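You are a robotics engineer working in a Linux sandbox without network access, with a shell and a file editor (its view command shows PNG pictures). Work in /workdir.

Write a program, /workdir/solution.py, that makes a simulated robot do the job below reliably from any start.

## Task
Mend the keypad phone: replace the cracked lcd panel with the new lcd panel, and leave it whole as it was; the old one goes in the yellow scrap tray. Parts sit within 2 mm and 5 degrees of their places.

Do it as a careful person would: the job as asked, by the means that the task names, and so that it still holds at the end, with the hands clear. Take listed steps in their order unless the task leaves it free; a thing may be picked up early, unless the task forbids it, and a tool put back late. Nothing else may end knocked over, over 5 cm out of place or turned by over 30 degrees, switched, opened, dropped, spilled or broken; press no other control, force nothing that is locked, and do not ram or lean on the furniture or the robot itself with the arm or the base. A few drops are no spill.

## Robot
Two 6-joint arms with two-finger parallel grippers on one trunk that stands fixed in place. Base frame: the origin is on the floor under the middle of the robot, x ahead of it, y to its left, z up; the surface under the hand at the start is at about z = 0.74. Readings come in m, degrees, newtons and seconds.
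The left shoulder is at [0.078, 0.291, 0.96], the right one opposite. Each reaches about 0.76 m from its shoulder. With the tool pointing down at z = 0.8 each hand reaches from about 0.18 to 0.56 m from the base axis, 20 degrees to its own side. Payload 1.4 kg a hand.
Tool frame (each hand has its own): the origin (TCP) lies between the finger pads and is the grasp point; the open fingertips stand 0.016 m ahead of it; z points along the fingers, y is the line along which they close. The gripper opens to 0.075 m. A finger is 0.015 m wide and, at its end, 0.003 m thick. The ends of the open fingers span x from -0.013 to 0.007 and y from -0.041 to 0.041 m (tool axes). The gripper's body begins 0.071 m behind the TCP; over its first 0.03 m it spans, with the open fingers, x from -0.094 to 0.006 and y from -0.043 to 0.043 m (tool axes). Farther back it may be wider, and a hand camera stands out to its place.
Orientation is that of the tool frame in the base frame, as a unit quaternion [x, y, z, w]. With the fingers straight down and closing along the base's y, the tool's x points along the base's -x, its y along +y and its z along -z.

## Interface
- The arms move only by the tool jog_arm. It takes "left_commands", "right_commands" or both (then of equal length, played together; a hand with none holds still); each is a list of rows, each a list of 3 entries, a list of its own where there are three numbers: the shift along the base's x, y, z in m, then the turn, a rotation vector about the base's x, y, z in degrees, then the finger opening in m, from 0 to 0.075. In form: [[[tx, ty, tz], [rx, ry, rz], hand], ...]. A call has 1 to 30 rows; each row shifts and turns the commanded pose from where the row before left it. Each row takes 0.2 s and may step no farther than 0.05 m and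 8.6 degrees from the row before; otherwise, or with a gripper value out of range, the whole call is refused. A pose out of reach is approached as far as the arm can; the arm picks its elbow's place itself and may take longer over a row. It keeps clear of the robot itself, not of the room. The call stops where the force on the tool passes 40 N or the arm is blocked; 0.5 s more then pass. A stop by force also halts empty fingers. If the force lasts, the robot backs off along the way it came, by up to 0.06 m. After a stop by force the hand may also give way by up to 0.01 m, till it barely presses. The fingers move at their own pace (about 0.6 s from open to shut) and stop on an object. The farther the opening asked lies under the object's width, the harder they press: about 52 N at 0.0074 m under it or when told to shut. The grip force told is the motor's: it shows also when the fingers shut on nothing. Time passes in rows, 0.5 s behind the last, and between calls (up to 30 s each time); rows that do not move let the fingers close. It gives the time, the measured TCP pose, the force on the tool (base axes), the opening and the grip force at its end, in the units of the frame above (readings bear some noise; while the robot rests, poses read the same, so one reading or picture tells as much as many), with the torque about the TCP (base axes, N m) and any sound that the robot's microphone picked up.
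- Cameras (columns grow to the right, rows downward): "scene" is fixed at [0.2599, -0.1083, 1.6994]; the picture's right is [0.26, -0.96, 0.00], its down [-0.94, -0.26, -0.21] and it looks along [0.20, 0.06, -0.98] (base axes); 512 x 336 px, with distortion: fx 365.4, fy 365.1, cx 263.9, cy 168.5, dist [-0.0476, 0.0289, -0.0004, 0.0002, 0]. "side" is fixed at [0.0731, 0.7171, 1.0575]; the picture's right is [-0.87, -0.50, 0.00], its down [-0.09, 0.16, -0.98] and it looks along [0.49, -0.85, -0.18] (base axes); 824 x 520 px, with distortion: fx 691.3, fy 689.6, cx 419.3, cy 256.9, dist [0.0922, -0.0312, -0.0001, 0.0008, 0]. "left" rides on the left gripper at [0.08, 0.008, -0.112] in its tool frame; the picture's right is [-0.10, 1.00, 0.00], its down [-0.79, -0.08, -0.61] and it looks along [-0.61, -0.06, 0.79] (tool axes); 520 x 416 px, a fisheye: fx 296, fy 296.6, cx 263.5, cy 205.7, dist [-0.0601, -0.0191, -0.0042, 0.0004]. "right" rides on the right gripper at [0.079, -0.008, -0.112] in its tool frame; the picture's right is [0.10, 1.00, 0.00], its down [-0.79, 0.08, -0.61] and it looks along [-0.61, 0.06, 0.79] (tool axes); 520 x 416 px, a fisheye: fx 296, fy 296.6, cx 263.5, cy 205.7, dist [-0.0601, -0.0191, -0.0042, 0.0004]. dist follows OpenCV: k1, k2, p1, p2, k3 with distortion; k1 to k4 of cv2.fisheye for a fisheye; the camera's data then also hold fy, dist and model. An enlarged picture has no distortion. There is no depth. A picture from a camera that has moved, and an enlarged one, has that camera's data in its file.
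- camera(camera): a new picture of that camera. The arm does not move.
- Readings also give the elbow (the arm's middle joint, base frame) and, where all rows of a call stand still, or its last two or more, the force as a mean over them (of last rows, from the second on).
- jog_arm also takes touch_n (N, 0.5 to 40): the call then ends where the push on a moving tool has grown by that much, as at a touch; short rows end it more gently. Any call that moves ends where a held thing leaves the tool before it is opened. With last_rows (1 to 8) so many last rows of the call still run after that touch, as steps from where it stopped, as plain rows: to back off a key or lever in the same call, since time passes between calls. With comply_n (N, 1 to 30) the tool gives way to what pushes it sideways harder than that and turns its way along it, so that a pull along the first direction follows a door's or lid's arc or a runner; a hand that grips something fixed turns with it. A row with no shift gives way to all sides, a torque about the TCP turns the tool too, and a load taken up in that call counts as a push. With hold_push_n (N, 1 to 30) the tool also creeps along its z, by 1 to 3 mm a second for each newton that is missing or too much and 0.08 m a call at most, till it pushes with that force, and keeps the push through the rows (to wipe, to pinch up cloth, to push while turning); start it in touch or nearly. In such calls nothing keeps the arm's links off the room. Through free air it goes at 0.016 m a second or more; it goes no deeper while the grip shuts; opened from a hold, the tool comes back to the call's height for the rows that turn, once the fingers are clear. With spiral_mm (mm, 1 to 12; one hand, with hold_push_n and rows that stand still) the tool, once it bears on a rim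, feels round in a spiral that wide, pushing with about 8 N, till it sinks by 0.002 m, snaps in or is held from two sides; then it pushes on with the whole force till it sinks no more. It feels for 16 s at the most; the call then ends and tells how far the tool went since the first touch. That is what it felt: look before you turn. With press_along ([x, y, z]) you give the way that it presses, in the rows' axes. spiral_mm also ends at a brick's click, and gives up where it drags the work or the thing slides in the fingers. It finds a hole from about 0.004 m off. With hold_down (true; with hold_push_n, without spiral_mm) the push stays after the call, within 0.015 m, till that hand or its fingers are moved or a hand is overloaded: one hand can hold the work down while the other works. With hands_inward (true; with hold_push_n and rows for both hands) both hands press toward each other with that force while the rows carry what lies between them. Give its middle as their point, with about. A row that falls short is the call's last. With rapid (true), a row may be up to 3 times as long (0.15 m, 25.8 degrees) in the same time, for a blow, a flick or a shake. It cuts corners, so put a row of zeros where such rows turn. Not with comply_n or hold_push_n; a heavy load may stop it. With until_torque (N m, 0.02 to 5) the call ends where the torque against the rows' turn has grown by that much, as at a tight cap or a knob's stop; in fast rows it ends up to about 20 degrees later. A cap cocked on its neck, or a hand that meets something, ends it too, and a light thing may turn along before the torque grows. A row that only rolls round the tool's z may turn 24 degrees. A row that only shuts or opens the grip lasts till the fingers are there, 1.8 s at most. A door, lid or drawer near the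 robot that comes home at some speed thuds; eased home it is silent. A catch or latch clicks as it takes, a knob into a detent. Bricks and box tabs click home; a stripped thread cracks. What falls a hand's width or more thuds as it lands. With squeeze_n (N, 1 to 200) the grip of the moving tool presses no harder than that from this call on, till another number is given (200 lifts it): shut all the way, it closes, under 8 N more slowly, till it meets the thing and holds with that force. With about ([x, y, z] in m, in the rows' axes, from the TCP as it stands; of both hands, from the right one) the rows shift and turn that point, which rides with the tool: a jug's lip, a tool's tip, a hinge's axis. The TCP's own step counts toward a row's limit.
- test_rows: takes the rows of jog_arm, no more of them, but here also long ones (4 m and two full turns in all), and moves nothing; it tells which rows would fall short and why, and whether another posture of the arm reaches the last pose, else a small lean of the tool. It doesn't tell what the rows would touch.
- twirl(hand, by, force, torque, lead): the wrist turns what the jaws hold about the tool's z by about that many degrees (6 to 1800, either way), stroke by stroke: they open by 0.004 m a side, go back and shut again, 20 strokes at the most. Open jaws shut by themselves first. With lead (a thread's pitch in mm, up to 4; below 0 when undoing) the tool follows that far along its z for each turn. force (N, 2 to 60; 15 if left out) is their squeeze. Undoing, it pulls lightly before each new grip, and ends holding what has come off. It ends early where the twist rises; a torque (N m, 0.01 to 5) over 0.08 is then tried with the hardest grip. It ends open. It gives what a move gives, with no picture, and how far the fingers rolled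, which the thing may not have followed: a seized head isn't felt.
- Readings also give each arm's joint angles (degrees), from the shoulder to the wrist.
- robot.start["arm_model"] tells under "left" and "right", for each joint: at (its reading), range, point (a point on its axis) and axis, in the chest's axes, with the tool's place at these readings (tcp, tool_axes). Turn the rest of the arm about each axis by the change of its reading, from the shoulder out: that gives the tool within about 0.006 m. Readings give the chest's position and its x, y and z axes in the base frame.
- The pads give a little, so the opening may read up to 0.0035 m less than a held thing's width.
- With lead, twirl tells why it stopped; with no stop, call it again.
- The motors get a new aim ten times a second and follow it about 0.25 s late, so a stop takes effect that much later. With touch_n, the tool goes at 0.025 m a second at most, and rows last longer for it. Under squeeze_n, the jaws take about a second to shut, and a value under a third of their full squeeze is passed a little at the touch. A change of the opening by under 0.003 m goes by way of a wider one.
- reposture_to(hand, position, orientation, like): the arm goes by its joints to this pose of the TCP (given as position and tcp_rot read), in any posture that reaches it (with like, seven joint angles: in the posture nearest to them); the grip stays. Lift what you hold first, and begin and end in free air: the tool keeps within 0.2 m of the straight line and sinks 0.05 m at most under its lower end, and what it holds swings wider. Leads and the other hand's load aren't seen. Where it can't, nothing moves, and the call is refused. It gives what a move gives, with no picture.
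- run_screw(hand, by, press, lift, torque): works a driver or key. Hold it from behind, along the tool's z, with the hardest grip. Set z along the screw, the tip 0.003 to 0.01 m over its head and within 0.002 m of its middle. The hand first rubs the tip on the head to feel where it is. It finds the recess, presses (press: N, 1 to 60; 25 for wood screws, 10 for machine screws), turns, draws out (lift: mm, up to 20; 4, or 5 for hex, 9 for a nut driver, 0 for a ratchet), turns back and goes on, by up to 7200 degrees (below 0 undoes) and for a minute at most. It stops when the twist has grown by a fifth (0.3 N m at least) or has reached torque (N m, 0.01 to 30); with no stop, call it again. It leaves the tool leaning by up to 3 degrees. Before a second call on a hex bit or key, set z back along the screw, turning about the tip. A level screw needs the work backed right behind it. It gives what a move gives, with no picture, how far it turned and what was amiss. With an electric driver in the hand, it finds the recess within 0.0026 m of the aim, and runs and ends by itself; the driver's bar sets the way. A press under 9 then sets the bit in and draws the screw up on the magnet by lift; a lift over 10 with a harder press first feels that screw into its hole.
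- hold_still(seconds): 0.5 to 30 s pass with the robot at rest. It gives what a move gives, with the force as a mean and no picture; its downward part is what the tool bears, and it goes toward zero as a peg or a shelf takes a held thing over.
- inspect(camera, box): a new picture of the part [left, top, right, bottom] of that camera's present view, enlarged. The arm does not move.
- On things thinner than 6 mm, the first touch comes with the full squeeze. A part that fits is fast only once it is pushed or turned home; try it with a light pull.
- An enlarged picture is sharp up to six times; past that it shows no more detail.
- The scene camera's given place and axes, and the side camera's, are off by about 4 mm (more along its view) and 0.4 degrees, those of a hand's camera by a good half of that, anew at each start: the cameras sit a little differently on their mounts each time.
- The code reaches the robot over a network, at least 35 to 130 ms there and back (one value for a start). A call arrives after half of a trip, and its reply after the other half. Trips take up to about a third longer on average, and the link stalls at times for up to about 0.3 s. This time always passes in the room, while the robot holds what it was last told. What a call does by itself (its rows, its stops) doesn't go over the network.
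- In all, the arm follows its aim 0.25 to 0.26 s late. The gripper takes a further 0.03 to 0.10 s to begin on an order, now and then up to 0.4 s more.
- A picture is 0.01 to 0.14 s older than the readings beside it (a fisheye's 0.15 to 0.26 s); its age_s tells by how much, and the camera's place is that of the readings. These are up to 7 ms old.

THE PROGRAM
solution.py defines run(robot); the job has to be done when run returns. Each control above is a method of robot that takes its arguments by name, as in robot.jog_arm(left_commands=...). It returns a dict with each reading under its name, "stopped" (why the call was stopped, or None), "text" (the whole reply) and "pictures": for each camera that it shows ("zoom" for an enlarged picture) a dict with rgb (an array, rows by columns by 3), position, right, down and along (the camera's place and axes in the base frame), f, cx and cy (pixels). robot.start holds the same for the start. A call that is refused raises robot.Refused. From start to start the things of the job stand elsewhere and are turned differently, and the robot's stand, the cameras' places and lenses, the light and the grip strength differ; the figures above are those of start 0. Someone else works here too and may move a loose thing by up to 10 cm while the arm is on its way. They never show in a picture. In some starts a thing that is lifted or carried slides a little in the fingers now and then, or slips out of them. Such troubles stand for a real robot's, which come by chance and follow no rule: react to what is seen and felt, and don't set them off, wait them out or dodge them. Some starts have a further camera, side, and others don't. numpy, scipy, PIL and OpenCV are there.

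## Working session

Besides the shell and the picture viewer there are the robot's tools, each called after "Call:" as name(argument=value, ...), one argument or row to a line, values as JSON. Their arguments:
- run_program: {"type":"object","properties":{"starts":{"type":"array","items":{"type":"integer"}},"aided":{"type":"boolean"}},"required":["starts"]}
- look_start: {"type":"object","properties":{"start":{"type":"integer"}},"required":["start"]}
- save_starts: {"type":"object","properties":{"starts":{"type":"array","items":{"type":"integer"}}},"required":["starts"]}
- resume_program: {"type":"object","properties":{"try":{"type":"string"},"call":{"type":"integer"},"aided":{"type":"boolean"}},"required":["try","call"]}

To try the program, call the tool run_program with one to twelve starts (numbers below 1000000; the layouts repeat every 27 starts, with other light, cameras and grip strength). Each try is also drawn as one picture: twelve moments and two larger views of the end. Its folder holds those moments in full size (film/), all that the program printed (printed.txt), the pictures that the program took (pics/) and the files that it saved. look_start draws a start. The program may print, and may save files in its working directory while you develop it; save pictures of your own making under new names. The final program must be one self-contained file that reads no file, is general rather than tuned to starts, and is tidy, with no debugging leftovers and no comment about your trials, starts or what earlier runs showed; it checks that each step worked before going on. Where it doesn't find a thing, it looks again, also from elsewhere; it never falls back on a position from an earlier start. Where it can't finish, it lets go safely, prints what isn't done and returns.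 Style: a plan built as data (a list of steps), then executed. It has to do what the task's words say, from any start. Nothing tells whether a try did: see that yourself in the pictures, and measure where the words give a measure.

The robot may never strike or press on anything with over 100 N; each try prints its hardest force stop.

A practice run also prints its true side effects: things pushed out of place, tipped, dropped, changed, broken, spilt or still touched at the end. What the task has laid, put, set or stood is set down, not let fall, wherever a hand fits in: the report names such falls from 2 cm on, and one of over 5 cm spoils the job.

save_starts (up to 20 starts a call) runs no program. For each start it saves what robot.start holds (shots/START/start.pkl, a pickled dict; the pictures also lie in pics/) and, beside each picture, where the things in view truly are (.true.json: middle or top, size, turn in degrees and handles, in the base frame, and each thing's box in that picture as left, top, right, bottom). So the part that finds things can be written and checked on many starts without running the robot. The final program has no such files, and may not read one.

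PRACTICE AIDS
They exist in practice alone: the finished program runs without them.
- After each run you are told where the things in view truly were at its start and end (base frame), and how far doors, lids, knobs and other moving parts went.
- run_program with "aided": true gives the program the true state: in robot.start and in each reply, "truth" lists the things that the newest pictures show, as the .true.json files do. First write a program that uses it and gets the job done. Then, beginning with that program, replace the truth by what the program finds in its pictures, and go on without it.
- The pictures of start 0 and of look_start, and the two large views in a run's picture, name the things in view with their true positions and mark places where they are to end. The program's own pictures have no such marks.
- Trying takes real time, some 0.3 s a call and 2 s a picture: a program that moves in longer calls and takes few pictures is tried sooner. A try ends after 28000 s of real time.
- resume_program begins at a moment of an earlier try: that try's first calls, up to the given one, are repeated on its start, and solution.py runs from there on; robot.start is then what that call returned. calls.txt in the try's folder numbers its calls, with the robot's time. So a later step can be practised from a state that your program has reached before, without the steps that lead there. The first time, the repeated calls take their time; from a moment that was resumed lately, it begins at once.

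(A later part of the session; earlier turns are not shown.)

```bash
cd /workdir && cat src/g_job.py
```

```text
# ---------------------------------------------------------------- the job

FREE_Z = BENCH_Z + 105
CARRY_Z = BENCH_Z + 49
HEADROOM = 16
PINCH = 9  # how far under a part's width the fingers are told to go
WHOLE_PHONE = HOLDER + COVER.shape.at(COVER.seat)
HELD_DOUBT = (0.5, 1, 0.4, 3, 1.5, 1)
RIDER_DOUBT = (0.3, 0.3, 0.2, 0.2, 0.2, 0.2)
SYNC_DOUBT = (10, 10, 10, 0.25, 0.3, 0.3)


def apart(first, second):
    return np.linalg.norm((first - second)[:2, 3])


def best_of(options, merit, enough):
    """The first option whose merit is enough, or else the best."""
    rated = []
    for option in options:
        rated.append((merit(option), option))
        if rated[-1][0] >= enough:
            break
    return max(rated, key=lambda each: each[0])[1]


def is_new(picture, pose):
    """Whether the panel at that pose bears the green dot, which may be pale with glare."""
    dot, face = (np.median(np.log1p(picture.sample(picture.project(rim.at(pose).points)[None])[0]) @ (-1, 1, 0))
                 for rim in (circle(0, -10.5, 3, 3), rectangle((-12, 12), (-20, 6), 3)))
    return dot - face > 0.06


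def on_bench(pose):
    return shift(z=BENCH_Z - pose[2, 3]) @ level(pose)


def tumbled(part, pose):
    """Poses round the given one, turned, tipped and raised, in which a fallen part may lie."""
    tips = [spin(*angles) for angles in ((0, 0), (0, 12), (0, -12), (0, 28), (0, -28), (10, 0), (-10, 0))]
    return [guess @ shift(z=-part.corners(tip)[:, 2].min()) @ tip for guess in about(on_bench(pose), (0, -8, 8, -16, 16), (0, 9, 19, 29)) for tip in tips]


@dataclass
class Load:
    arm: Arm
    part: Part
    grip: tuple
    held: np.ndarray  # the part's pose in the tip's frame

    @property
    def pose(self):
        return self.arm.tip @ self.held

    def tip_for(self, pose):
        return pose @ inverse(self.held)


class Job:
    def __init__(self, robot):
        self.robot = robot
        self.arms = [Arm(robot, side) for side in ("left", "right")]
        self.scene = Picture(robot.start["pictures"]["scene"])
        self.poses, self.parked = {}, set()
        self.astray = {}  # the parts that fell or that the fingers missed, and about where
        self.bare = self.strange = None  # the cells where the bench is free, and those where something may stand tall
        self.misses = []  # (thing, pose) where a close look did not show it
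        self.balks = []  # (part, pose, arm, grip) of the picks that failed since the last good one
        self.in_place = {}  # for each small loose part, whether the last look showed it in its place
        self.load = None

    # ------------------------------------------------------------ moving about

    def heights(self, but=None):
        """How high things stand over the bench, cell by cell."""
        heights = np.where(self.strange, 70.0, 6.0 * ~self.bare)
        for thing, pose in self.poses.items():
            heights[under(thing.corners(pose, 6 if isinstance(thing, Part) else 12))] = 0
        for thing, pose in self.poses.items():
            for box in thing.shape.boxes if thing is not but else ():
                points = carry(pose, corners(*box))
                heights = np.maximum(heights, under(points) * (points[:, 2].max() - BENCH_Z))
        return heights

    def travel(self, arm, goal):
        """Takes the hand to goal: high up when it is empty, and no higher than it must with a load."""
        for other in self.arms:
            if other is not arm:
                self.park(other)
        self.parked.discard(arm.side)
        if not self.load:
            return arm.go(arm.raised(arm.tip, FREE_Z), arm.raised(goal, FREE_Z), arm.raised(goal, 0), pace=35)
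        poses, heights, lifts = [arm.tip, *(pose for pose, _ in arm.way(arm.tip, arm.joints, goal, 12))], self.heights(), []
        for pose in poses:
            reach = self.load.part.corners(pose @ self.load.held, (22, 16))
            lowest = min(self.load.part.corners(pose @ self.load.held)[:, 2].min(), pose[2, 3])
            lifts.append(min(heights[under(reach)].max(initial=0) + HEADROOM + BENCH_Z, CARRY_Z) - lowest + pose[2, 3])
        arm.go(*(arm.raised(shift(z=max(lifts[max(i - 1, 0):i + 2]) - pose[2, 3]) @ pose, 0) for i, pose in enumerate(poses)), arm.raised(goal, 0), pace=14)

    def park(self, arm):
        """Takes the hand out of the scene camera's view of the bench."""
        def clearance(tip):
            sight = tip[:3, 3] + (0, 0, 190) - self.scene.pose[:3, 3]
            return np.linalg.norm(self.scene.pose[:3, 3] + sight * (BENCH_Z - self.scene.pose[2, 3]) / sight[2] - GRID.mean((0, 1)))

        if arm.side not in self.parked:
            places = (pointing(arm.shoulder * (1, 1, 0) + turn((0, 0, swing)) @ (210, 0, BENCH_Z + 200), 180 + swing, 0)
                      for swing in np.sign(arm.shoulder[1]) * np.array((50, 70, 90)))
            arm.go(arm.raised(arm.tip, FREE_Z), best_of(places, clearance, 400), pace=40)
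            self.parked.add(arm.side)

    def look_out(self, arm, place):
        """Brings the hand to where its camera has a clear view of that place."""
        toward = arm.bearing(place) + 180
        self.travel(arm, pointing((*place[:2], BENCH_Z + 130) + turn((0, 0, toward)) @ (80, 0, 0), toward, -20))

    # ------------------------------------------------------------ looking

    def scene_zoom(self, points, margin=0):
        return Picture(self.robot.inspect(camera="scene", box=self.scene.box_round(points, margin))["pictures"]["zoom"])

    def outlooks(self):
        """Views of the bench, first the scene camera's and then the hands': (pictures, what hides, how to enlarge)."""
        for arm in self.arms:
            self.park(arm)
        yield [self.scene_zoom(corners((x, y, BENCH_Z), (x + 270, y + 350, BENCH_Z))) for x in (180, 450) for y in (-270, 80)], (), self.scene_zoom
        for arm, (ahead, inward) in itertools.product(self.arms, ((480, 200), (330, 280), (330, 50), (520, 0))):
            self.look_out(arm, arm.shoulder + (ahead, -inward * np.sign(arm.shoulder[1]), 0))
            yield [arm.look()], arm.blocks(), arm.look

    def search(self, *things):
        """Finds things anywhere on the bench."""
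        things = [thing for thing in things if thing not in self.poses]
        for pictures, blocks, enlarge in self.outlooks() if things else ():
            if not blocks:
                colours = TopView(pictures).colours
                self.bare = cv2.medianBlur(colours["bench"].astype(np.uint8), 7) > 0
                self.strange = cv2.medianBlur((colours["bench"] | colours["dark"] | colours["pale"]).astype(np.uint8), 7) == 0
            for thing in things:
                view = TopView(pictures, thing.size[2], blocks)
                own = [patch for patch in thing.pattern if patch[1][0] <= thing.size[0] / 2]
                spots = view.spots(own, self.astray[thing]) if thing in self.astray else []
                self.pick_out(thing, spots + view.spots(thing.pattern), enlarge, blocks)
            things = [thing for thing in things if thing not in self.poses]
            if not things:
                return
        if things:
            self.poses.update({thing: self.seat_of(thing) for thing in things if isinstance(thing, Part) and PHONE in self.poses})
            raise Trouble("did not find the " + ", the ".join(thing.name for thing in things))

    def pick_out(self, thing, spots, enlarge, blocks):
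        """Of the spots where its colours show, takes the one that has the thing's outline too."""
        misses = [pose for missed, pose in self.misses if missed is thing]
        best = 0.7 - 0.03 * len(misses)
        for score, pose in spots:
            if score < 0.4 or best > 0.82:
                continue
            trace("search", thing.name, score, pose[:3, 3], heading(pose))
            if thing is not TRAY:
                picture = enlarge(thing.corners(pose), 10)
                shape, doubt = (WHOLE_PHONE, (30, 30, 0.1, 0.05, 0.05, 15)) if thing is PHONE else (thing.shape, (30, 30, 15, 10, 10, 15))
                fit = locate(picture, shape, about(pose, (0, -6, 6, -13, 13, -20, 20)), 14, blocks, doubt, keep=6)
                snap("found", picture, fit=fit.pose, guess=pose, **({} if thing is PHONE else dict(part=thing.name)))
                trace("  outline", fit.share, fit.pose[:3, 3], heading(fit.pose), tilt(fit.pose))
                score, pose = (score + min(fit.share, 1.9 * fit.count / len(shape.outline.points))) / 2, level(fit.pose)
                if pose[2, 3] < BENCH_Z + 16:
                    sight = picture.pose[:3, 3] - pose[:3, 3]
                    pose = shift(*sight * (BENCH_Z - pose[2, 3]) / sight[2]) @ pose
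                score *= thing not in PANELS or is_new(picture, fit.pose) == (thing is NEW_PANEL)
            score -= 0.1 * sum(apart(pose, miss) < 15 for miss in misses)
            if score > best:
                best, self.poses[thing] = score, pose

    def seat_of(self, part):
        return self.poses[PHONE] @ part.seat

    def at_phone(self, part):
        return isinstance(part, Part) and part in self.poses and apart(self.poses[part], self.seat_of(part)) < 15

    def blocks(self, arm):
        """What hides the bench from the hand's camera."""
        return arm.blocks() + (self.load.part.shape.blocks(self.load.pose) if self.load else [])

    def look_at_phone(self, arm, span, shape=None):
        """A picture of the phone, by which the arm's readings are corrected."""
        holder = self.poses[PHONE]
        picture = arm.look(PHONE.corners(holder), 1.3 * span)
        inside = [part for part in PARTS if self.at_phone(part)]
        shape = shape or (HOLDER if set(inside) - set(PANELS) else HOLDER + OPEN_FRONT)
        shape = shape.behind(part.shape.at(shift(*carry(inverse(holder), self.poses[part][:3, 3]))) for part in inside)
        fit = locate(picture, shape, [holder], span, self.blocks(arm), LOOSE if span > 20 else SYNC_DOUBT)
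        if fit.share < 0.8:
            bent = [arm.tip @ inverse(arm.actual(arm.joints + WRIST * angle)[0]) @ holder for angle in (0, -4, 4, -8, 8)]
            wide = locate(picture, shape, [guess for pose in bent for guess in about(pose, (0, -4, 4), (0, -8, 8))], 35, self.blocks(arm), keep=12, enough=0.8)
            trace("  wide", fit.share, fit.count, wide.share, wide.count)
            fit = max(fit, wide, key=lambda each: each.count)
        tip = arm.tip
        snap("phone", picture, tip=tip, width=arm.width, fit=fit.pose)
        if fit.share < 0.6:
            raise Trouble(f"the {arm.side} hand's camera does not make out the holder")
        arm.is_really_at(holder @ inverse(fit.pose) @ tip)
        trace("  sync", arm.side, fit.share, fit.count, gap(arm.tip, tip))
        picture.pose = arm.tip @ arm.mount
        return picture

    def see(self, arm, part, span=6):
        """Measures a thing that lies about where it is thought to be."""
        pose = self.poses[part]
        if self.at_phone(part):
            picture = self.look_at_phone(arm, span)
            if part.size[1] < 60:
                picture = arm.look(part.corners(pose), 20)
            fit = max((refit(picture, part.shape, guess, self.blocks(arm), (3, 3, 1, 2, 1, 3), 8) for guess in (self.seat_of(part), pose)),
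                      key=lambda each: each.share)
        elif part is TRAY:
            picture = arm.look(part.corners(pose), 2 * span)
            fit = cover_patch(picture, "yellow", part.shape.outline.points, pose, span)
        else:
            picture = arm.look(part.corners(pose), 2 * span)
            guesses = about(pose, (0, -7, 7), (0, 7)) if span > 8 else [pose]
            fit = locate(picture, part.shape, guesses, span, self.blocks(arm), (30, 30, 8, 5, 5, 15), keep=6)
        if part is not TRAY and fit.share < 0.72:
            trace("  poor", fit.share, fit.pose[:3, 3])
            wide = arm.look(part.corners(pose, 30))
            found = locate(wide, part.shape, tumbled(part, pose), 30, self.blocks(arm), keep=16)
            snap("wide", wide, tip=arm.tip, width=arm.width, fit=found.pose, part=part.name, guess=pose)
            trace("  wide", found.share, found.count, found.pose[:3, 3])
            if found.share > fit.share:
                picture, fit = wide, found
        snap("see", picture, tip=arm.tip, width=arm.width, fit=fit.pose, part=part.name, guess=pose)
        trace("  see", part.name, fit.share, fit.count, "moved", gap(fit.pose, pose), "at", fit.pose[:3, 3], "tilt", tilt(fit.pose), "seat", gap(fit.pose, self.seat_of(part)) if self.at_phone(part) else "")
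        mistaken = part in PANELS and not self.at_phone(part) and is_new(picture, fit.pose) != (part is NEW_PANEL)
        if fit.share < 0.85 if part is TRAY else fit.share < 0.68 or mistaken or not part.shows(picture, fit.pose, self.blocks(arm)):
            self.misses.append((part, self.poses.pop(part)))
            raise Trouble(f"the {part.name} is not where it was")
        self.poses[part] = fit.pose
        for name, outline in getattr(part, "riders", ()):
            self.in_place[name] = track(picture, Shape(outline), fit.pose, (5, 3, 2), self.blocks(arm), RIDER_DOUBT).share > 0.5
            trace2("  rider", name, self.in_place[name])

    def see_load(self):
        """Measures how the part sits in the fingers."""
        arm, part, pose = self.load.arm, self.load.part, self.load.pose
        if arm.width < part.width(self.load.grip) - 5:
            raise Trouble(f"the {part.name} has left the fingers")
        picture = arm.look(part.corners(pose), 16)
        fit = refit(picture, part.shape, pose, arm.blocks(), HELD_DOUBT, 12)
        snap("load", picture, tip=arm.tip, width=arm.width, fit=fit.pose, part=part.name, guess=pose)
        trace("  load", part.name, fit.share, fit.count, "w", arm.width, "moved", gap(fit.pose, pose), "held", gap(inverse(fit.pose) @ arm.tip, grip_pose((270, 0))))
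        if fit.share < 0.55:
            raise Trouble(f"the {part.name} does not sit right in the fingers")
        self.load.held = inverse(arm.tip) @ fit.pose

    # ------------------------------------------------------------ choosing hand, grip and place

    def free_spot(self, part, wish):
        """The pose nearest to wish, and turned like it, where the bench has room for the part and the fingers."""
        taken = ~self.bare
        for thing, pose in self.poses.items():
            if thing is not part:
                taken = taken | under(thing.corners(pose))
        middle = np.array(taken.shape) // 2
        kernel = under(part.corners(frame(GRID[tuple(middle)], wish[:3, :3]), (22, 12)))
        kernel = kernel[middle[0] - 50:middle[0] + 51, middle[1] - 50:middle[1] + 51].astype(np.float32)
        clash = kernel.sum() - cv2.filter2D((~taken).astype(np.float32), -1, kernel, borderType=cv2.BORDER_CONSTANT)
        return frame(GRID.reshape(-1, 3)[(np.linalg.norm(GRID - wish[:3, 3], axis=2) + 3 * clash).argmin()], wish[:3, :3])

    @staticmethod
< truncated lines 269-459 >
...f.load.arm
        self.poses[self.load.part], self.load = self.load.pose, None
        arm.grip(arm.width + spare)
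        arm.rise(30, 6)

    def set_down(self, pose):
        arm, part = self.load.arm, self.load.part
        trace("SET DOWN", part.name, pose[:3, 3], "n", self.robot.n)
        self.travel(arm, arm.over(self.load.tip_for(pose), 22))
        self.see_load()
        goal = self.load.tip_for(pose)
        arm.settle(arm.over(goal, 8), (4, 4, 2.5, 1.5, 1.5, 4))
        if apart(arm.tip, goal) > 25:
            raise Trouble(f"the {arm.side} hand does not get to where the {part.name} is to lie")
        arm.land(arm.tip[2, 3] - goal[2, 3], beyond=20)
        arm.ease()
        self.let_go(10)
        self.poses[part] = on_bench(self.poses[part])

    def misplacement(self, part, pose):
        """How far a part's corners lie beside its seat, and how high each of them lies over it."""
        errors = part.corners(inverse(self.poses[PHONE]) @ pose) - part.corners(part.seat)
        trace("  home?", errors[::2].ravel())
        return np.abs(errors[:, :2]).max(), errors[:, 2]

    def seated(self, part):
        """Whether a look shows the part down in its seat."""
        if not self.at_phone(part):
            return False
        _, arm, grip = self.best_way(part, self.seat_of(part), part.grips, lambda *_: self.seat_of(part))
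        view = shift(z=30) @ self.seat_of(part) @ grip_pose(grip)
        if np.linalg.norm(gap(view, arm.tip)) > 20:
            self.travel(arm, view)
        self.see(arm, part, 12)
        return self.is_down(part)

    def is_down(self, part):
        beside, heights = self.misplacement(part, self.poses[part])
        return max(beside, heights.max()) < (2.0 if self.has_caught else 1.3)

    @property
    def has_caught(self):
        """Whether, since the last pick, catches were heard to take more often than to let go."""
        return sum(arm.heard.count("snap") - arm.heard.count("pop") for arm in self.arms) > 0

    def bring_home(self, effort):
        """One try at putting the held part into its seat; effort scales the pushes across the holder."""
        arm, part = self.load.arm, self.load.part
        touch = self.seat_of(part) @ part.lead
        within = np.array((0.6, 0.6, 1.0, 0.6, 0.6, 0.4))
        self.see_load()
        held = self.load.held
        for _ in range(6):
            self.look_at_phone(arm, 6)
            goal = arm.over(touch @ inverse(held), 3)
            trace("  seat", gap(arm.tip @ held, self.seat_of(part)))
            if self.has_caught or (np.abs(arm.off(goal, held[:3, 3])[0]) < 1.3 * within).all():
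                break
            arm.settle(goal, within, held[:3, 3], tries=7)
            trace("  lined", arm.off(goal, held[:3, 3])[0], "n", self.robot.n)
        arm.land(3, 2)
        arm.bear([(*self.poses[PHONE][:3, :3] @ (effort * x, y, z), roll) for x, y, z, roll in part.pushes])
        if self.has_caught:
            return True
        unloaded = arm.errors
        try:
            self.see_load()
            self.look_at_phone(arm, 6)
            beside, heights = self.misplacement(part, self.load.pose)
        finally:
            arm.assume(unloaded)
        return beside < part.play and heights.mean() < 1.3

    # ------------------------------------------------------------ after a mishap

    def regain(self):
        if any(arm.stopped for arm in self.arms):
            for arm in self.arms:
                arm.regain()

    def free_hands(self):
        """What is still held is set down on the bench, and the hands come up."""
        if self.load:
            arm, part = self.load.arm, self.load.part
            self.astray[part] = self.load.pose
            arm.grip(part.width(self.load.grip) - PINCH)
            if arm.width > part.width(self.load.grip) - 5:
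                arm.rise(12)
                self.set_down(self.aside(part, arm, self.load.grip))
            self.load = None
        for arm in self.arms:
            if arm.side not in self.parked:
                arm.grip(min(max(arm.width + 8, 40), 75))
                arm.go(arm.raised(arm.tip, CARRY_Z), pace=8)

    def withdraw(self):
        """Ends the work early. A part that cannot be taken to a free spot is set down where it is."""
        def lower():
            if self.load:
                self.load.arm.land(0, beyond=120)
                self.load.arm.ease()
                self.let_go(10)

        for action in (self.free_hands, self.free_hands, lower, self.finish):
            try:
                self.regain()
                action()
            except Exception as trouble:
                print(f"drawing back: {trouble}")

    def shove(self, part):
        """Pushes a part that the fingers cannot get round along the bench; a push off its middle makes it veer."""
        pose, heights, plans = on_bench(self.poses[part]), self.heights(part), []
        for side, veer in itertools.product((0, 90, 180, 270), (0, -1, 1)):
            behind = spin(z=side) @ shift(-part.width((side + 90, 0)) / 2 - 13, -0.28 * veer * part.width((side, 0)))
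            end = pose @ spin(z=side) @ shift(42, 12 * veer) @ spin(z=10 * veer - side)
            way = (pose @ spin(z=side + 10 * veer))[:3, 0]
            rammed = np.minimum(heights, 16)[under(part.corners(end, 3)) & ~under(part.corners(pose, 3))].mean()
            crowding = min(self.crowding(part, end, self.nearest_arm(end), grip, heights) for grip in part.loose_grips[:4])
            clutter = np.minimum(heights, 16)[under(part.corners(end, 10))].mean()
            for arm, roll in itertools.product(self.arms, (0, -90, 90)):
                start = behind @ grip_pose((roll, 0))
                merit = self.room(arm, pose @ start, heights) - self.clash(pose @ start, 0, 4, heights)
                plans.append((merit - 3 * rammed - 0.5 * min(crowding, 8) - 2 * clutter, arm, start, way, end))
        merit, arm, start, way, self.astray[part] = max(plans, key=lambda plan: plan[0])
        trace("SHOVE", part.name, merit, arm.side, start[:3, 3], heading(start), way, "n", self.robot.n)
        arm.opening = 30
        self.travel(arm, shift(z=40) @ pose @ start)
        self.see(arm, part, 16)
        start, arm.opening = on_bench(self.poses.pop(part)) @ start, 2
        arm.go(shift(z=20) @ start, pace=10)
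        arm.settle(arm.over(start, 12), (2, 2, 3, 2, 2, 5))
        arm.land(12, 1.5, beyond=12)
        arm.go(shift(z=-4) @ arm.tip, shift(*way * 60 - (0, 0, 4)) @ arm.tip, pace=4)
        arm.go(shift(*(0, 0, 15) - way * 10) @ arm.tip, pace=4)

    def draw_nearer(self, part):
        """If a panel lies too far off to be gripped squarely, pinches it askew and slides it toward a shoulder."""
        pose, heights, plans = on_bench(self.poses[part]), self.heights(part), []
        arm = self.nearest_arm(pose)
        if part not in PANELS or self.at_phone(part) or max(arm.posture(pose @ grip_pose(grip, 10))[1] for grip in part.loose_grips) > -2:
            return
        toward = arm.bearing(pose[:3, 3]) + 180
        square = 90 * round((toward - heading(pose)) / 90)
        for skew, veer, lean in itertools.product((0, -12, 12, -24, 24), (0, -20, 20, -40, 40), (-36, -42, -47)):
            in_part, way = spin(z=square + skew) @ shift(-4) @ grip_pose((0, lean)), turn((0, 0, toward + veer)) @ (65, 0, 0)
            swept = under(np.r_[part.corners(pose, 10), part.corners(shift(*way) @ pose, 16)])
            merit = min(self.room(arm, shift(*way * share) @ pose @ in_part, heights) for share in (0, 0.5, 1))
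            merit -= self.clash(pose @ in_part, 35, 68, heights) + 3 * np.minimum(heights, 16)[swept].mean()
            plans.append((merit - abs(skew) / 10 - abs(veer) / 100, in_part, way))
        merit, in_part, way = max(plans, key=lambda plan: plan[0])
        trace("DRAW", part.name, merit, arm.side, heading(in_part), in_part[2, 2], way, "n", self.robot.n)
        arm.opening = 64
        self.travel(arm, shift(z=30) @ pose @ in_part)
        self.see(arm, part, 25)
        start = on_bench(self.poses.pop(part)) @ in_part
        arm.go(shift(z=20) @ start, pace=10)
        arm.settle(arm.over(start, 12), (2, 3, 3, 1.5, 3, 4))
        trace("  lined", arm.off(arm.over(start, 12))[0])
        arm.land(12, 3, beyond=16)
        arm.grip(20, squeeze_n=10)
        trace("  pinched", arm.width)
        arm.go(shift(z=-3) @ arm.tip, shift(*way - (0, 0, 3)) @ arm.tip, pace=4)
        trace("  drawn", arm.tip[:3, 3], arm.width, arm.reply[arm.side + "_contact_force"])
        arm.land(0, 2, beyond=16)
        arm.ease()
        arm.grip(64)
        arm.rise(25)
        self.search(part)

    def tidy(self, part):
        """Sees to it that a part lies in its seat, or flat on the bench with room for the fingers."""
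        def best_way():
            return self.best_way(part, self.poses[part], part.grips + part.loose_grips, lambda *_: self.poses[part])

        for _ in range(4):
            self.search(TRAY, part)
            if part is OLD_PANEL and self.scrapped(part):
                return
            self.draw_nearer(part)
            _, arm, grip = best_way()
            arm.opening = 75
            self.travel(arm, shift(z=45) @ level(self.poses[part]) @ grip_pose(grip))
            self.see(arm, part, 20)
            pose, (_, arm, grip) = self.poses[part], best_way()
            crowding, later = (self.crowding(part, pose, arm, grip, self.heights(part), spare) for spare in (None, part.spare))
            flat = tilt(pose) < 4 and pose[2, 3] < BENCH_Z + 4 and len(self.balked(part, pose)) < 2
            trace("TIDY", part.name, carry(inverse(self.poses[PHONE]), pose[:3, 3]), turn_of(pose), arm.side, grip, "crowding", crowding, "n", self.robot.n)
            if self.at_phone(part) and self.is_down(part) or flat and later < 1 and grip in part.grips + ANY_WAY:
                return
            if crowding < 1 and len(self.balked(part, pose)) < 2 or part.corners(pose)[:, 2].min() > BENCH_Z + 9:
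                self.pick(part, arm, grip)
                return self.set_down(self.aside(part, arm, grip))
            self.shove(part)
        self.search(part)

    def recover(self):
        self.regain()
        self.free_hands()
        for part in PARTS:
            if part in self.astray:
                self.tidy(part)
                self.astray.pop(part, None)

    # ------------------------------------------------------------ the plan's steps

    def prepare(self):
        for arm in self.arms:
            self.park(arm)
            if not arm.find_fingers():
                raise Trouble(f"the {arm.side} hand's camera does not make out the fingers")
        self.search(PHONE, TRAY, NEW_PANEL)
        for part in (COVER, HOUSING, BOARD, OLD_PANEL):
            self.poses[part] = self.seat_of(part)
        for arm in self.arms[::-1]:
            self.look_out(arm, self.poses[PHONE][:3, 3])
            self.look_at_phone(arm, 30, WHOLE_PHONE)

    def set_aside(self, part):
        self.search(part)
        if self.at_phone(part):
            self.fetch(part, lambda arm, grip: self.aside(part, arm, grip))
            arm = self.load.arm
            self.set_down(self.aside(part, arm, self.load.grip))
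            self.see(arm, part, 12)
        if part is COVER and self.poses[part][2, 3] > BENCH_Z + 4.5:
            self.snap_on(part)
            raise Trouble(f"the {HOUSING.name} came off with the {part.name}")

    def scrap(self, part):
        self.search(TRAY, part)
        if not self.scrapped(part):
            self.fetch(part, self.in_tray)
            arm, grip = self.load.arm, self.load.grip
            self.travel(arm, shift(z=CARRY_Z - BENCH_Z) @ self.load.tip_for(self.in_tray(arm, grip)))
            self.see(arm, TRAY, 20)
            self.set_down(self.in_tray(arm, grip, 24))
            del self.poses[TRAY], self.poses[part]
            self.search(TRAY, part)
        if not self.scrapped(part):
            raise Trouble(f"the {part.name} does not lie in the tray")

    def scrapped(self, part):
        return (np.abs(carry(inverse(self.poses[TRAY]), self.poses[part][:3, 3])[:2]) < (29, 39)).all()

    def fit(self, part):
        self.search(part)
        if self.seated(part):
            return
        seat = self.seat_of(part)
        self.fetch(part, lambda *_: seat, for_phone=True)
        arm = self.load.arm
        if carry(inverse(self.load.pose), arm.tip[:3, 3])[2] < -1.8:
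            raise Trouble(f"the {part.name} sits too deep in the fingers")
        trace("FIT", part.name, "n", self.robot.n)
        self.travel(arm, shift(z=20) @ self.load.tip_for(seat))
        for effort in (1, 1.3, 1.6, 1.6):
            if self.bring_home(effort):
                break
            arm.go(shift(z=10) @ arm.tip, pace=3)
        else:
            raise Trouble(f"the {part.name} does not go into its seat")
        self.let_go(6 if part is NEW_PANEL else 14)
        self.poses[part] = seat
        if not self.seated(part):
            raise Trouble(f"the {part.name} is not down in its seat")

    def snap_on(self, part):
        """Fits a part with catches; as long as they are not heard to hold, presses on it with the shut fingers."""
        self.fit(part)
        _, arm, grip = self.best_way(part, self.seat_of(part), part.grips, lambda *_: self.seat_of(part))
        for along in (6, -30, 30):
            if self.has_caught:
                return
            goal = self.seat_of(part) @ grip_pose((*grip, along), part.size[2])
            arm.opening = 4
            arm.go(shift(z=15) @ goal, pace=8)
            arm.settle(arm.over(goal, 5), (3, 3, 1.5, 2, 2, 5))
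            arm.land(5)
            arm.bear(PRESS)
            arm.opening = 60
            arm.rise(25)
            if not self.seated(part):
                raise Trouble(f"the {part.name} does not stay shut")

    def finish(self):
        for arm in self.arms:
            self.park(arm)


PLAN = (("find the phone, the scrap tray and the new panel", Job.prepare),
        ("take off the cover", Job.set_aside, COVER),
        ("take off the rear housing", Job.set_aside, HOUSING),
        ("take out the board", Job.set_aside, BOARD),
        ("put the cracked panel in the scrap tray", Job.scrap, OLD_PANEL),
        ("fit the new panel", Job.fit, NEW_PANEL),
        ("put the board back", Job.fit, BOARD),
        ("snap the rear housing on", Job.snap_on, HOUSING),
        ("snap the cover on", Job.snap_on, COVER),
        ("draw the hands clear", Job.finish))
TRIES = 7


def carry_out(job, title, action, *things):
    for attempt in range(TRIES):
        try:
            if attempt:
                job.recover()
            action(job, *things)
            return True
        except Exception as trouble:
            print(f"{title}: {trouble}")
            trace("TROUBLE" if isinstance(trouble, Trouble) else "CRASH " + __import__("traceback").format_exc(), title, trouble, "n", job.robot.n)
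    return False
```

```bash
cd /workdir && sed -n 266,462p src/g_job.py
```

```text
        return frame(GRID.reshape(-1, 3)[(np.linalg.norm(GRID - wish[:3, 3], axis=2) + 3 * clash).argmin()], wish[:3, :3])

    @staticmethod
    def facing(arm, place, grip):
        """The level pose at place in which that grip leaves the wrist unrolled."""
        return frame(place, turn((0, 0, arm.bearing(place) + 180 - grip[0])))

    def nearest_arm(self, pose):
        return min(self.arms, key=lambda arm: apart(pose, frame(arm.shoulder)))

    @property
    def between_arms(self):
        middle = (self.arms[0].shoulder + self.arms[1].shoulder) * (0.5, 0.5, 0) + (290, 0, BENCH_Z)
        return middle + np.array([(0, 0, 0), (45, -50, 0), (45, 50, 0), (0, -90, 0), (0, 90, 0)])

    def aside(self, part, arm, grip):
        """Where to lay a part down: the big ones side by side next to the holder, the one that comes off last the nearest."""
        holder, heights = self.poses[PHONE], self.heights(part)
        wishes = [self.facing(arm, place, grip) for place in self.between_arms]
        if part not in PANELS:
            inward = (self.arms[0].shoulder - holder[:3, 3]) * (1, 1, 0)
            across = 80 + 72 * (BOARD, HOUSING, COVER).index(part)
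            spot = self.free_spot(part, shift(*inward * across / max(abs(inward @ holder[:3, 0]), 300)) @ holder)
            wishes.insert(0, spot @ spin(z=min(0, self.arms[0].bearing(spot[:3, 3]) - self.arms[0].bearing(holder[:3, 3]))))
        return best_of((self.free_spot(part, wish) for wish in wishes), lambda spot: self.room(arm, spot @ grip_pose(grip), heights), -1)

    def in_tray(self, arm, grip, most=12):
        """Where to lay a panel in the tray; it is tipped, by up to most, where that spares the arm a stretch."""
        tray = self.poses[TRAY]
        toward = carry(inverse(tray), arm.shoulder) * (1, 1, 0)
        place = carry(tray, toward / np.linalg.norm(toward) * (7, 15, 0) + (0, 0, TRAY_FLOOR))
        for lean in range(0, min(most, 54 + grip[1]) + 1, 6):
            axis = turn((0, 0, arm.bearing(place))) @ (0, -lean, 0)
            goal = moved(self.facing(arm, place, grip), np.r_[0, 0, 23 * np.sin(np.radians(lean)), axis])
            if arm.posture(goal @ grip_pose(grip, 30))[1] > 8 - lean / 2:
                break
        return goal

    @staticmethod
    def room(arm, tip, heights):
        """How well the arm manages that pose: the joints' margin up to 2, less if the camera comes near the trunk or something on the bench."""
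        camera = carry(tip, arm.mount[:3, 3])
        margin = min(arm.posture(shift(z=20) @ tip)[1], (camera[0] - arm.shoulder[0] - 140) / 4, 2)
        near = (np.linalg.norm(GRID[..., :2] - camera[:2], axis=2) < 50) & (BENCH_Z + heights + 25 > camera[2])
        return margin - min(0.02 * near.sum(), 6)

    @staticmethod
    def clash(tip, shut, opening, heights):
        """How deep the fingers at that pose would go into things while they close from opening to shut."""
        hull = carry(tip, finger_hull(shut, opening))
        return max(0, (BENCH_Z + heights[cells_of(hull)] - hull[:, 2])[heights[cells_of(hull)] > 0].max(initial=0) - 2)

    def hold(self, part, pose, arm, grip, spare=None):
        """How to come to a part that lies at pose.

        The shoulder lowers the fingers on a slant, so they are aimed to straddle the part as they pass its top edges.
        Where the part leans along that slant, the lower finger is brought close to its foot before it is set down."""
        if part not in self.astray and apart(pose, self.seat_of(part)) < 15:
            return part.in_phone
        spare = spare or (7 if part in self.astray else part.spare)
        square = pose @ grip_pose((grip[0], 0, *grip[2:]))
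        (_, sine, cosine), (_, sideways, inward) = -square[2, :3], arm.fall(square)
        if square[2, 3] - abs(sine) * part.width(grip) / 2 > BENCH_Z + 4:
            return Hold(-0.3, spare, first=(0, 0, -part.edge - 3))
        if sine * sideways > 0.28:
            low = np.sign(sine)
            return Hold(6 * abs(sine) / cosine - 2.5, 16, 2, aside=-4 * low, roll=-5 * low, first=(0, 3 * low, -9))
        drop = part.edge * cosine - abs(sine) * (spare / 2 + 3)
        return Hold(part.edge - drop * inward, spare, max(8, drop + 2.5 / inward), aside=drop * sideways)

    def crowding(self, part, pose, arm, grip, heights, spare=None):
        """How deep the fingers would go into other things."""
        hold, width = self.hold(part, pose, arm, grip, spare), part.width(grip)
        tip = pose @ hold.pose(grip)
        return 0 if hold is part.in_phone else max(
            self.clash(tip @ shift(*-height * arm.fall(tip)), width, width + hold.spare + 4, heights) for height in (0, hold.hover))

    def balked(self, part, pose):
        """The hands and grips that have failed on the part lying there."""
        return [(arm, grip) for thing, place, arm, grip in self.balks if thing is part and apart(place, pose) < 6]

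    def best_way(self, part, pose, grips, goal_of):
        """(merit, arm, grip) for a move of the part from pose; the merit is below zero where it strains the arm."""
        ways, heights = [], self.heights(part)
        for arm, (rank, grip) in itertools.product(self.arms, enumerate(grips)):
            margin = self.room(arm, pose @ grip_pose(grip), heights)
            if margin > -12:
                margin = min(margin, self.room(arm, goal_of(arm, grip) @ grip_pose(grip), heights))
                margin -= min(0.8 * self.crowding(part, pose, arm, grip, heights), 8)
            ways.append((margin - 0.05 * rank - 0.7 * self.balked(part, pose).count((arm, grip)), arm, grip))
        return max(ways, key=lambda way: way[0])

    def fetch(self, part, goal_of, for_phone=False):
        """Takes the part with a hand and a grip that reach goal_of(arm, grip), if need be by way of a place between the arms."""
        self.search(part)
        self.draw_nearer(part)
        grips = part.grips if for_phone else part.loose_grips + part.grips
        first_grips = part.grips if self.at_phone(part) else part.loose_grips + part.grips
        merit, arm, grip = self.best_way(part, self.poses[part], [grip for grip in grips if grip in first_grips], goal_of)
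        trace("direct", merit, arm.side, grip)

        def relays():
            for place, azimuth in itertools.product(self.between_arms[:3], (180, 210, 150, 240, 120)):
                stop = self.free_spot(part, frame(place, turn((0, 0, azimuth - part.grips[0][0]))))
                yield stop, self.best_way(part, self.poses[part], first_grips, lambda *_: stop), self.best_way(part, stop, grips, goal_of)

        if merit < -1.5:
            stop, first, second = best_of(relays(), lambda relay: min(relay[1][0], relay[2][0]), 0)
            trace("relay", first[0], second[0], stop[:3, 3], heading(stop), first[1].side, first[2], second[1].side, second[2])
            if min(first[0], second[0]) > merit + 1:
                self.pick(part, *first[1:])
                self.set_down(stop)
                merit, arm, grip = second
        if merit < -12:
            self.misses.append((part, self.poses.pop(part)))
            raise Trouble(f"no hand can take the {part.name} where it has to go")
        self.pick(part, arm, grip)

    # ------------------------------------------------------------ handling

    def come_down(self, part, arm, goal, within):
        """Lowers the open fingers to goal, in short steps where something tall is near the part."""
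        half = arm.opening / 2 + 16
        tallest = self.heights(part)[under(carry(goal, corners((-20, -half, 0), (16, half, 0))))].max()
        top = np.clip(BENCH_Z + tallest + 10 - goal[2, 3], 12, 32)
        arm.go(shift(z=top) @ goal, pace=10)
        for height in (*np.arange(top, 12, -8), 0):
            arm.settle(shift(z=height) @ goal, 2 * within)

    def line_up(self, part, arm, in_part, hover, within):
        """Looks and corrects till the tip is hover over its place at the part."""
        for look in range(8):
            self.see(arm, part)
            goal = arm.over(self.poses[part] @ in_part, hover)
            if (np.abs(arm.off(goal)[0]) < (1.3 + 0.03 * look ** 2) * within).all():
                return
            arm.settle(goal, within)
            trace("  lined", arm.off(goal)[0], "n", self.robot.n)
            if np.abs(arm.off(goal)[0][:3]).max() > 4:
                break
        raise Trouble(f"the fingers do not get beside the {part.name}")

    def land_beside(self, part, arm, hold, grip):
        """Sets the fingertips down; whether a look shows them beside the part, and the part undisturbed."""
        before = self.poses[part]
        if hold.snug:
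            arm.grip(part.width(grip) + hold.snug)
            if arm.width > arm.opening + 1:
                return False
        arm.land(hold.hover, 5)
        self.see(arm, part)
        error = arm.off(self.poses[part] @ hold.pose(grip))[0]
        trace("  landed", error, "turned", gap(self.poses[part], before)[3:], "n", self.robot.n)
        return error[2] < 2.4 and np.abs(gap(self.poses[part], before)[3:5]).max() < 4

    def pick(self, part, arm, grip):
        trace("PICK", part.name, arm.side, grip, "n", self.robot.n)
        hold, width = self.hold(part, self.poses[part], arm, grip), part.width(grip)
        arm.opening = width + hold.spare
        self.travel(arm, shift(z=40) @ self.poses[part] @ hold.pose(grip))
        self.see(arm, part, 16 if self.at_phone(part) else 25)
        hold = self.hold(part, self.poses[part], arm, grip)
        trace("  hold", hold.height, hold.spare, hold.hover, hold.aside)
        arm.opening, in_part = width + hold.spare, hold.pose(grip)
        goal, within = self.poses[part] @ in_part, np.array((2.0, min(1.3, (hold.snug or hold.spare) / 6), 1.0, 0.8, 1.5, 1.3))
        self.balks.append((part, self.poses[part], arm, grip))
        if self.room(arm, goal, self.heights(part)) < -14:
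            raise Trouble(f"the {part.name} lies badly for that grip")
        self.astray[part] = self.poses[part]
        self.come_down(part, arm, arm.over(goal, hold.hover) @ shift(*hold.first), within)
        for _ in range(3):
            self.line_up(part, arm, in_part, hold.hover, within)
            if not hold.hover or self.land_beside(part, arm, hold, grip):
                arm.grip(width - PINCH, squeeze_n=part.squeeze)
                trace("  grip", arm.width, "n", self.robot.n, arm.off(self.poses[part] @ in_part)[0])
                too_high = arm.off(self.poses[part] @ in_part)[0][2]
                if -2 < arm.width + part.give - width < 1.1 and (hold.hover or -1.2 < too_high < 2.2):
                    break
            arm.ease()
            arm.grip(width + hold.spare)
            arm.rise((hold.hover or 5) + 2, 3)
        else:
            raise Trouble(f"the fingers missed the {part.name}")
        held = inverse(arm.tip) @ self.poses[part]
        held[1, 3] = 0
        self.load, self.balks = Load(arm, part, grip, held), []
        for each in self.arms:
            each.heard = ""
        del self.poses[part], self.astray[part]
        arm.rise(20)
        self.see_load()

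    def let_go(self, spare):
        arm = self.load.arm
        self.poses[self.load.part], self.load = self.load.pose, None
        arm.grip(arm.width + spare)
        arm.rise(30, 6)
```

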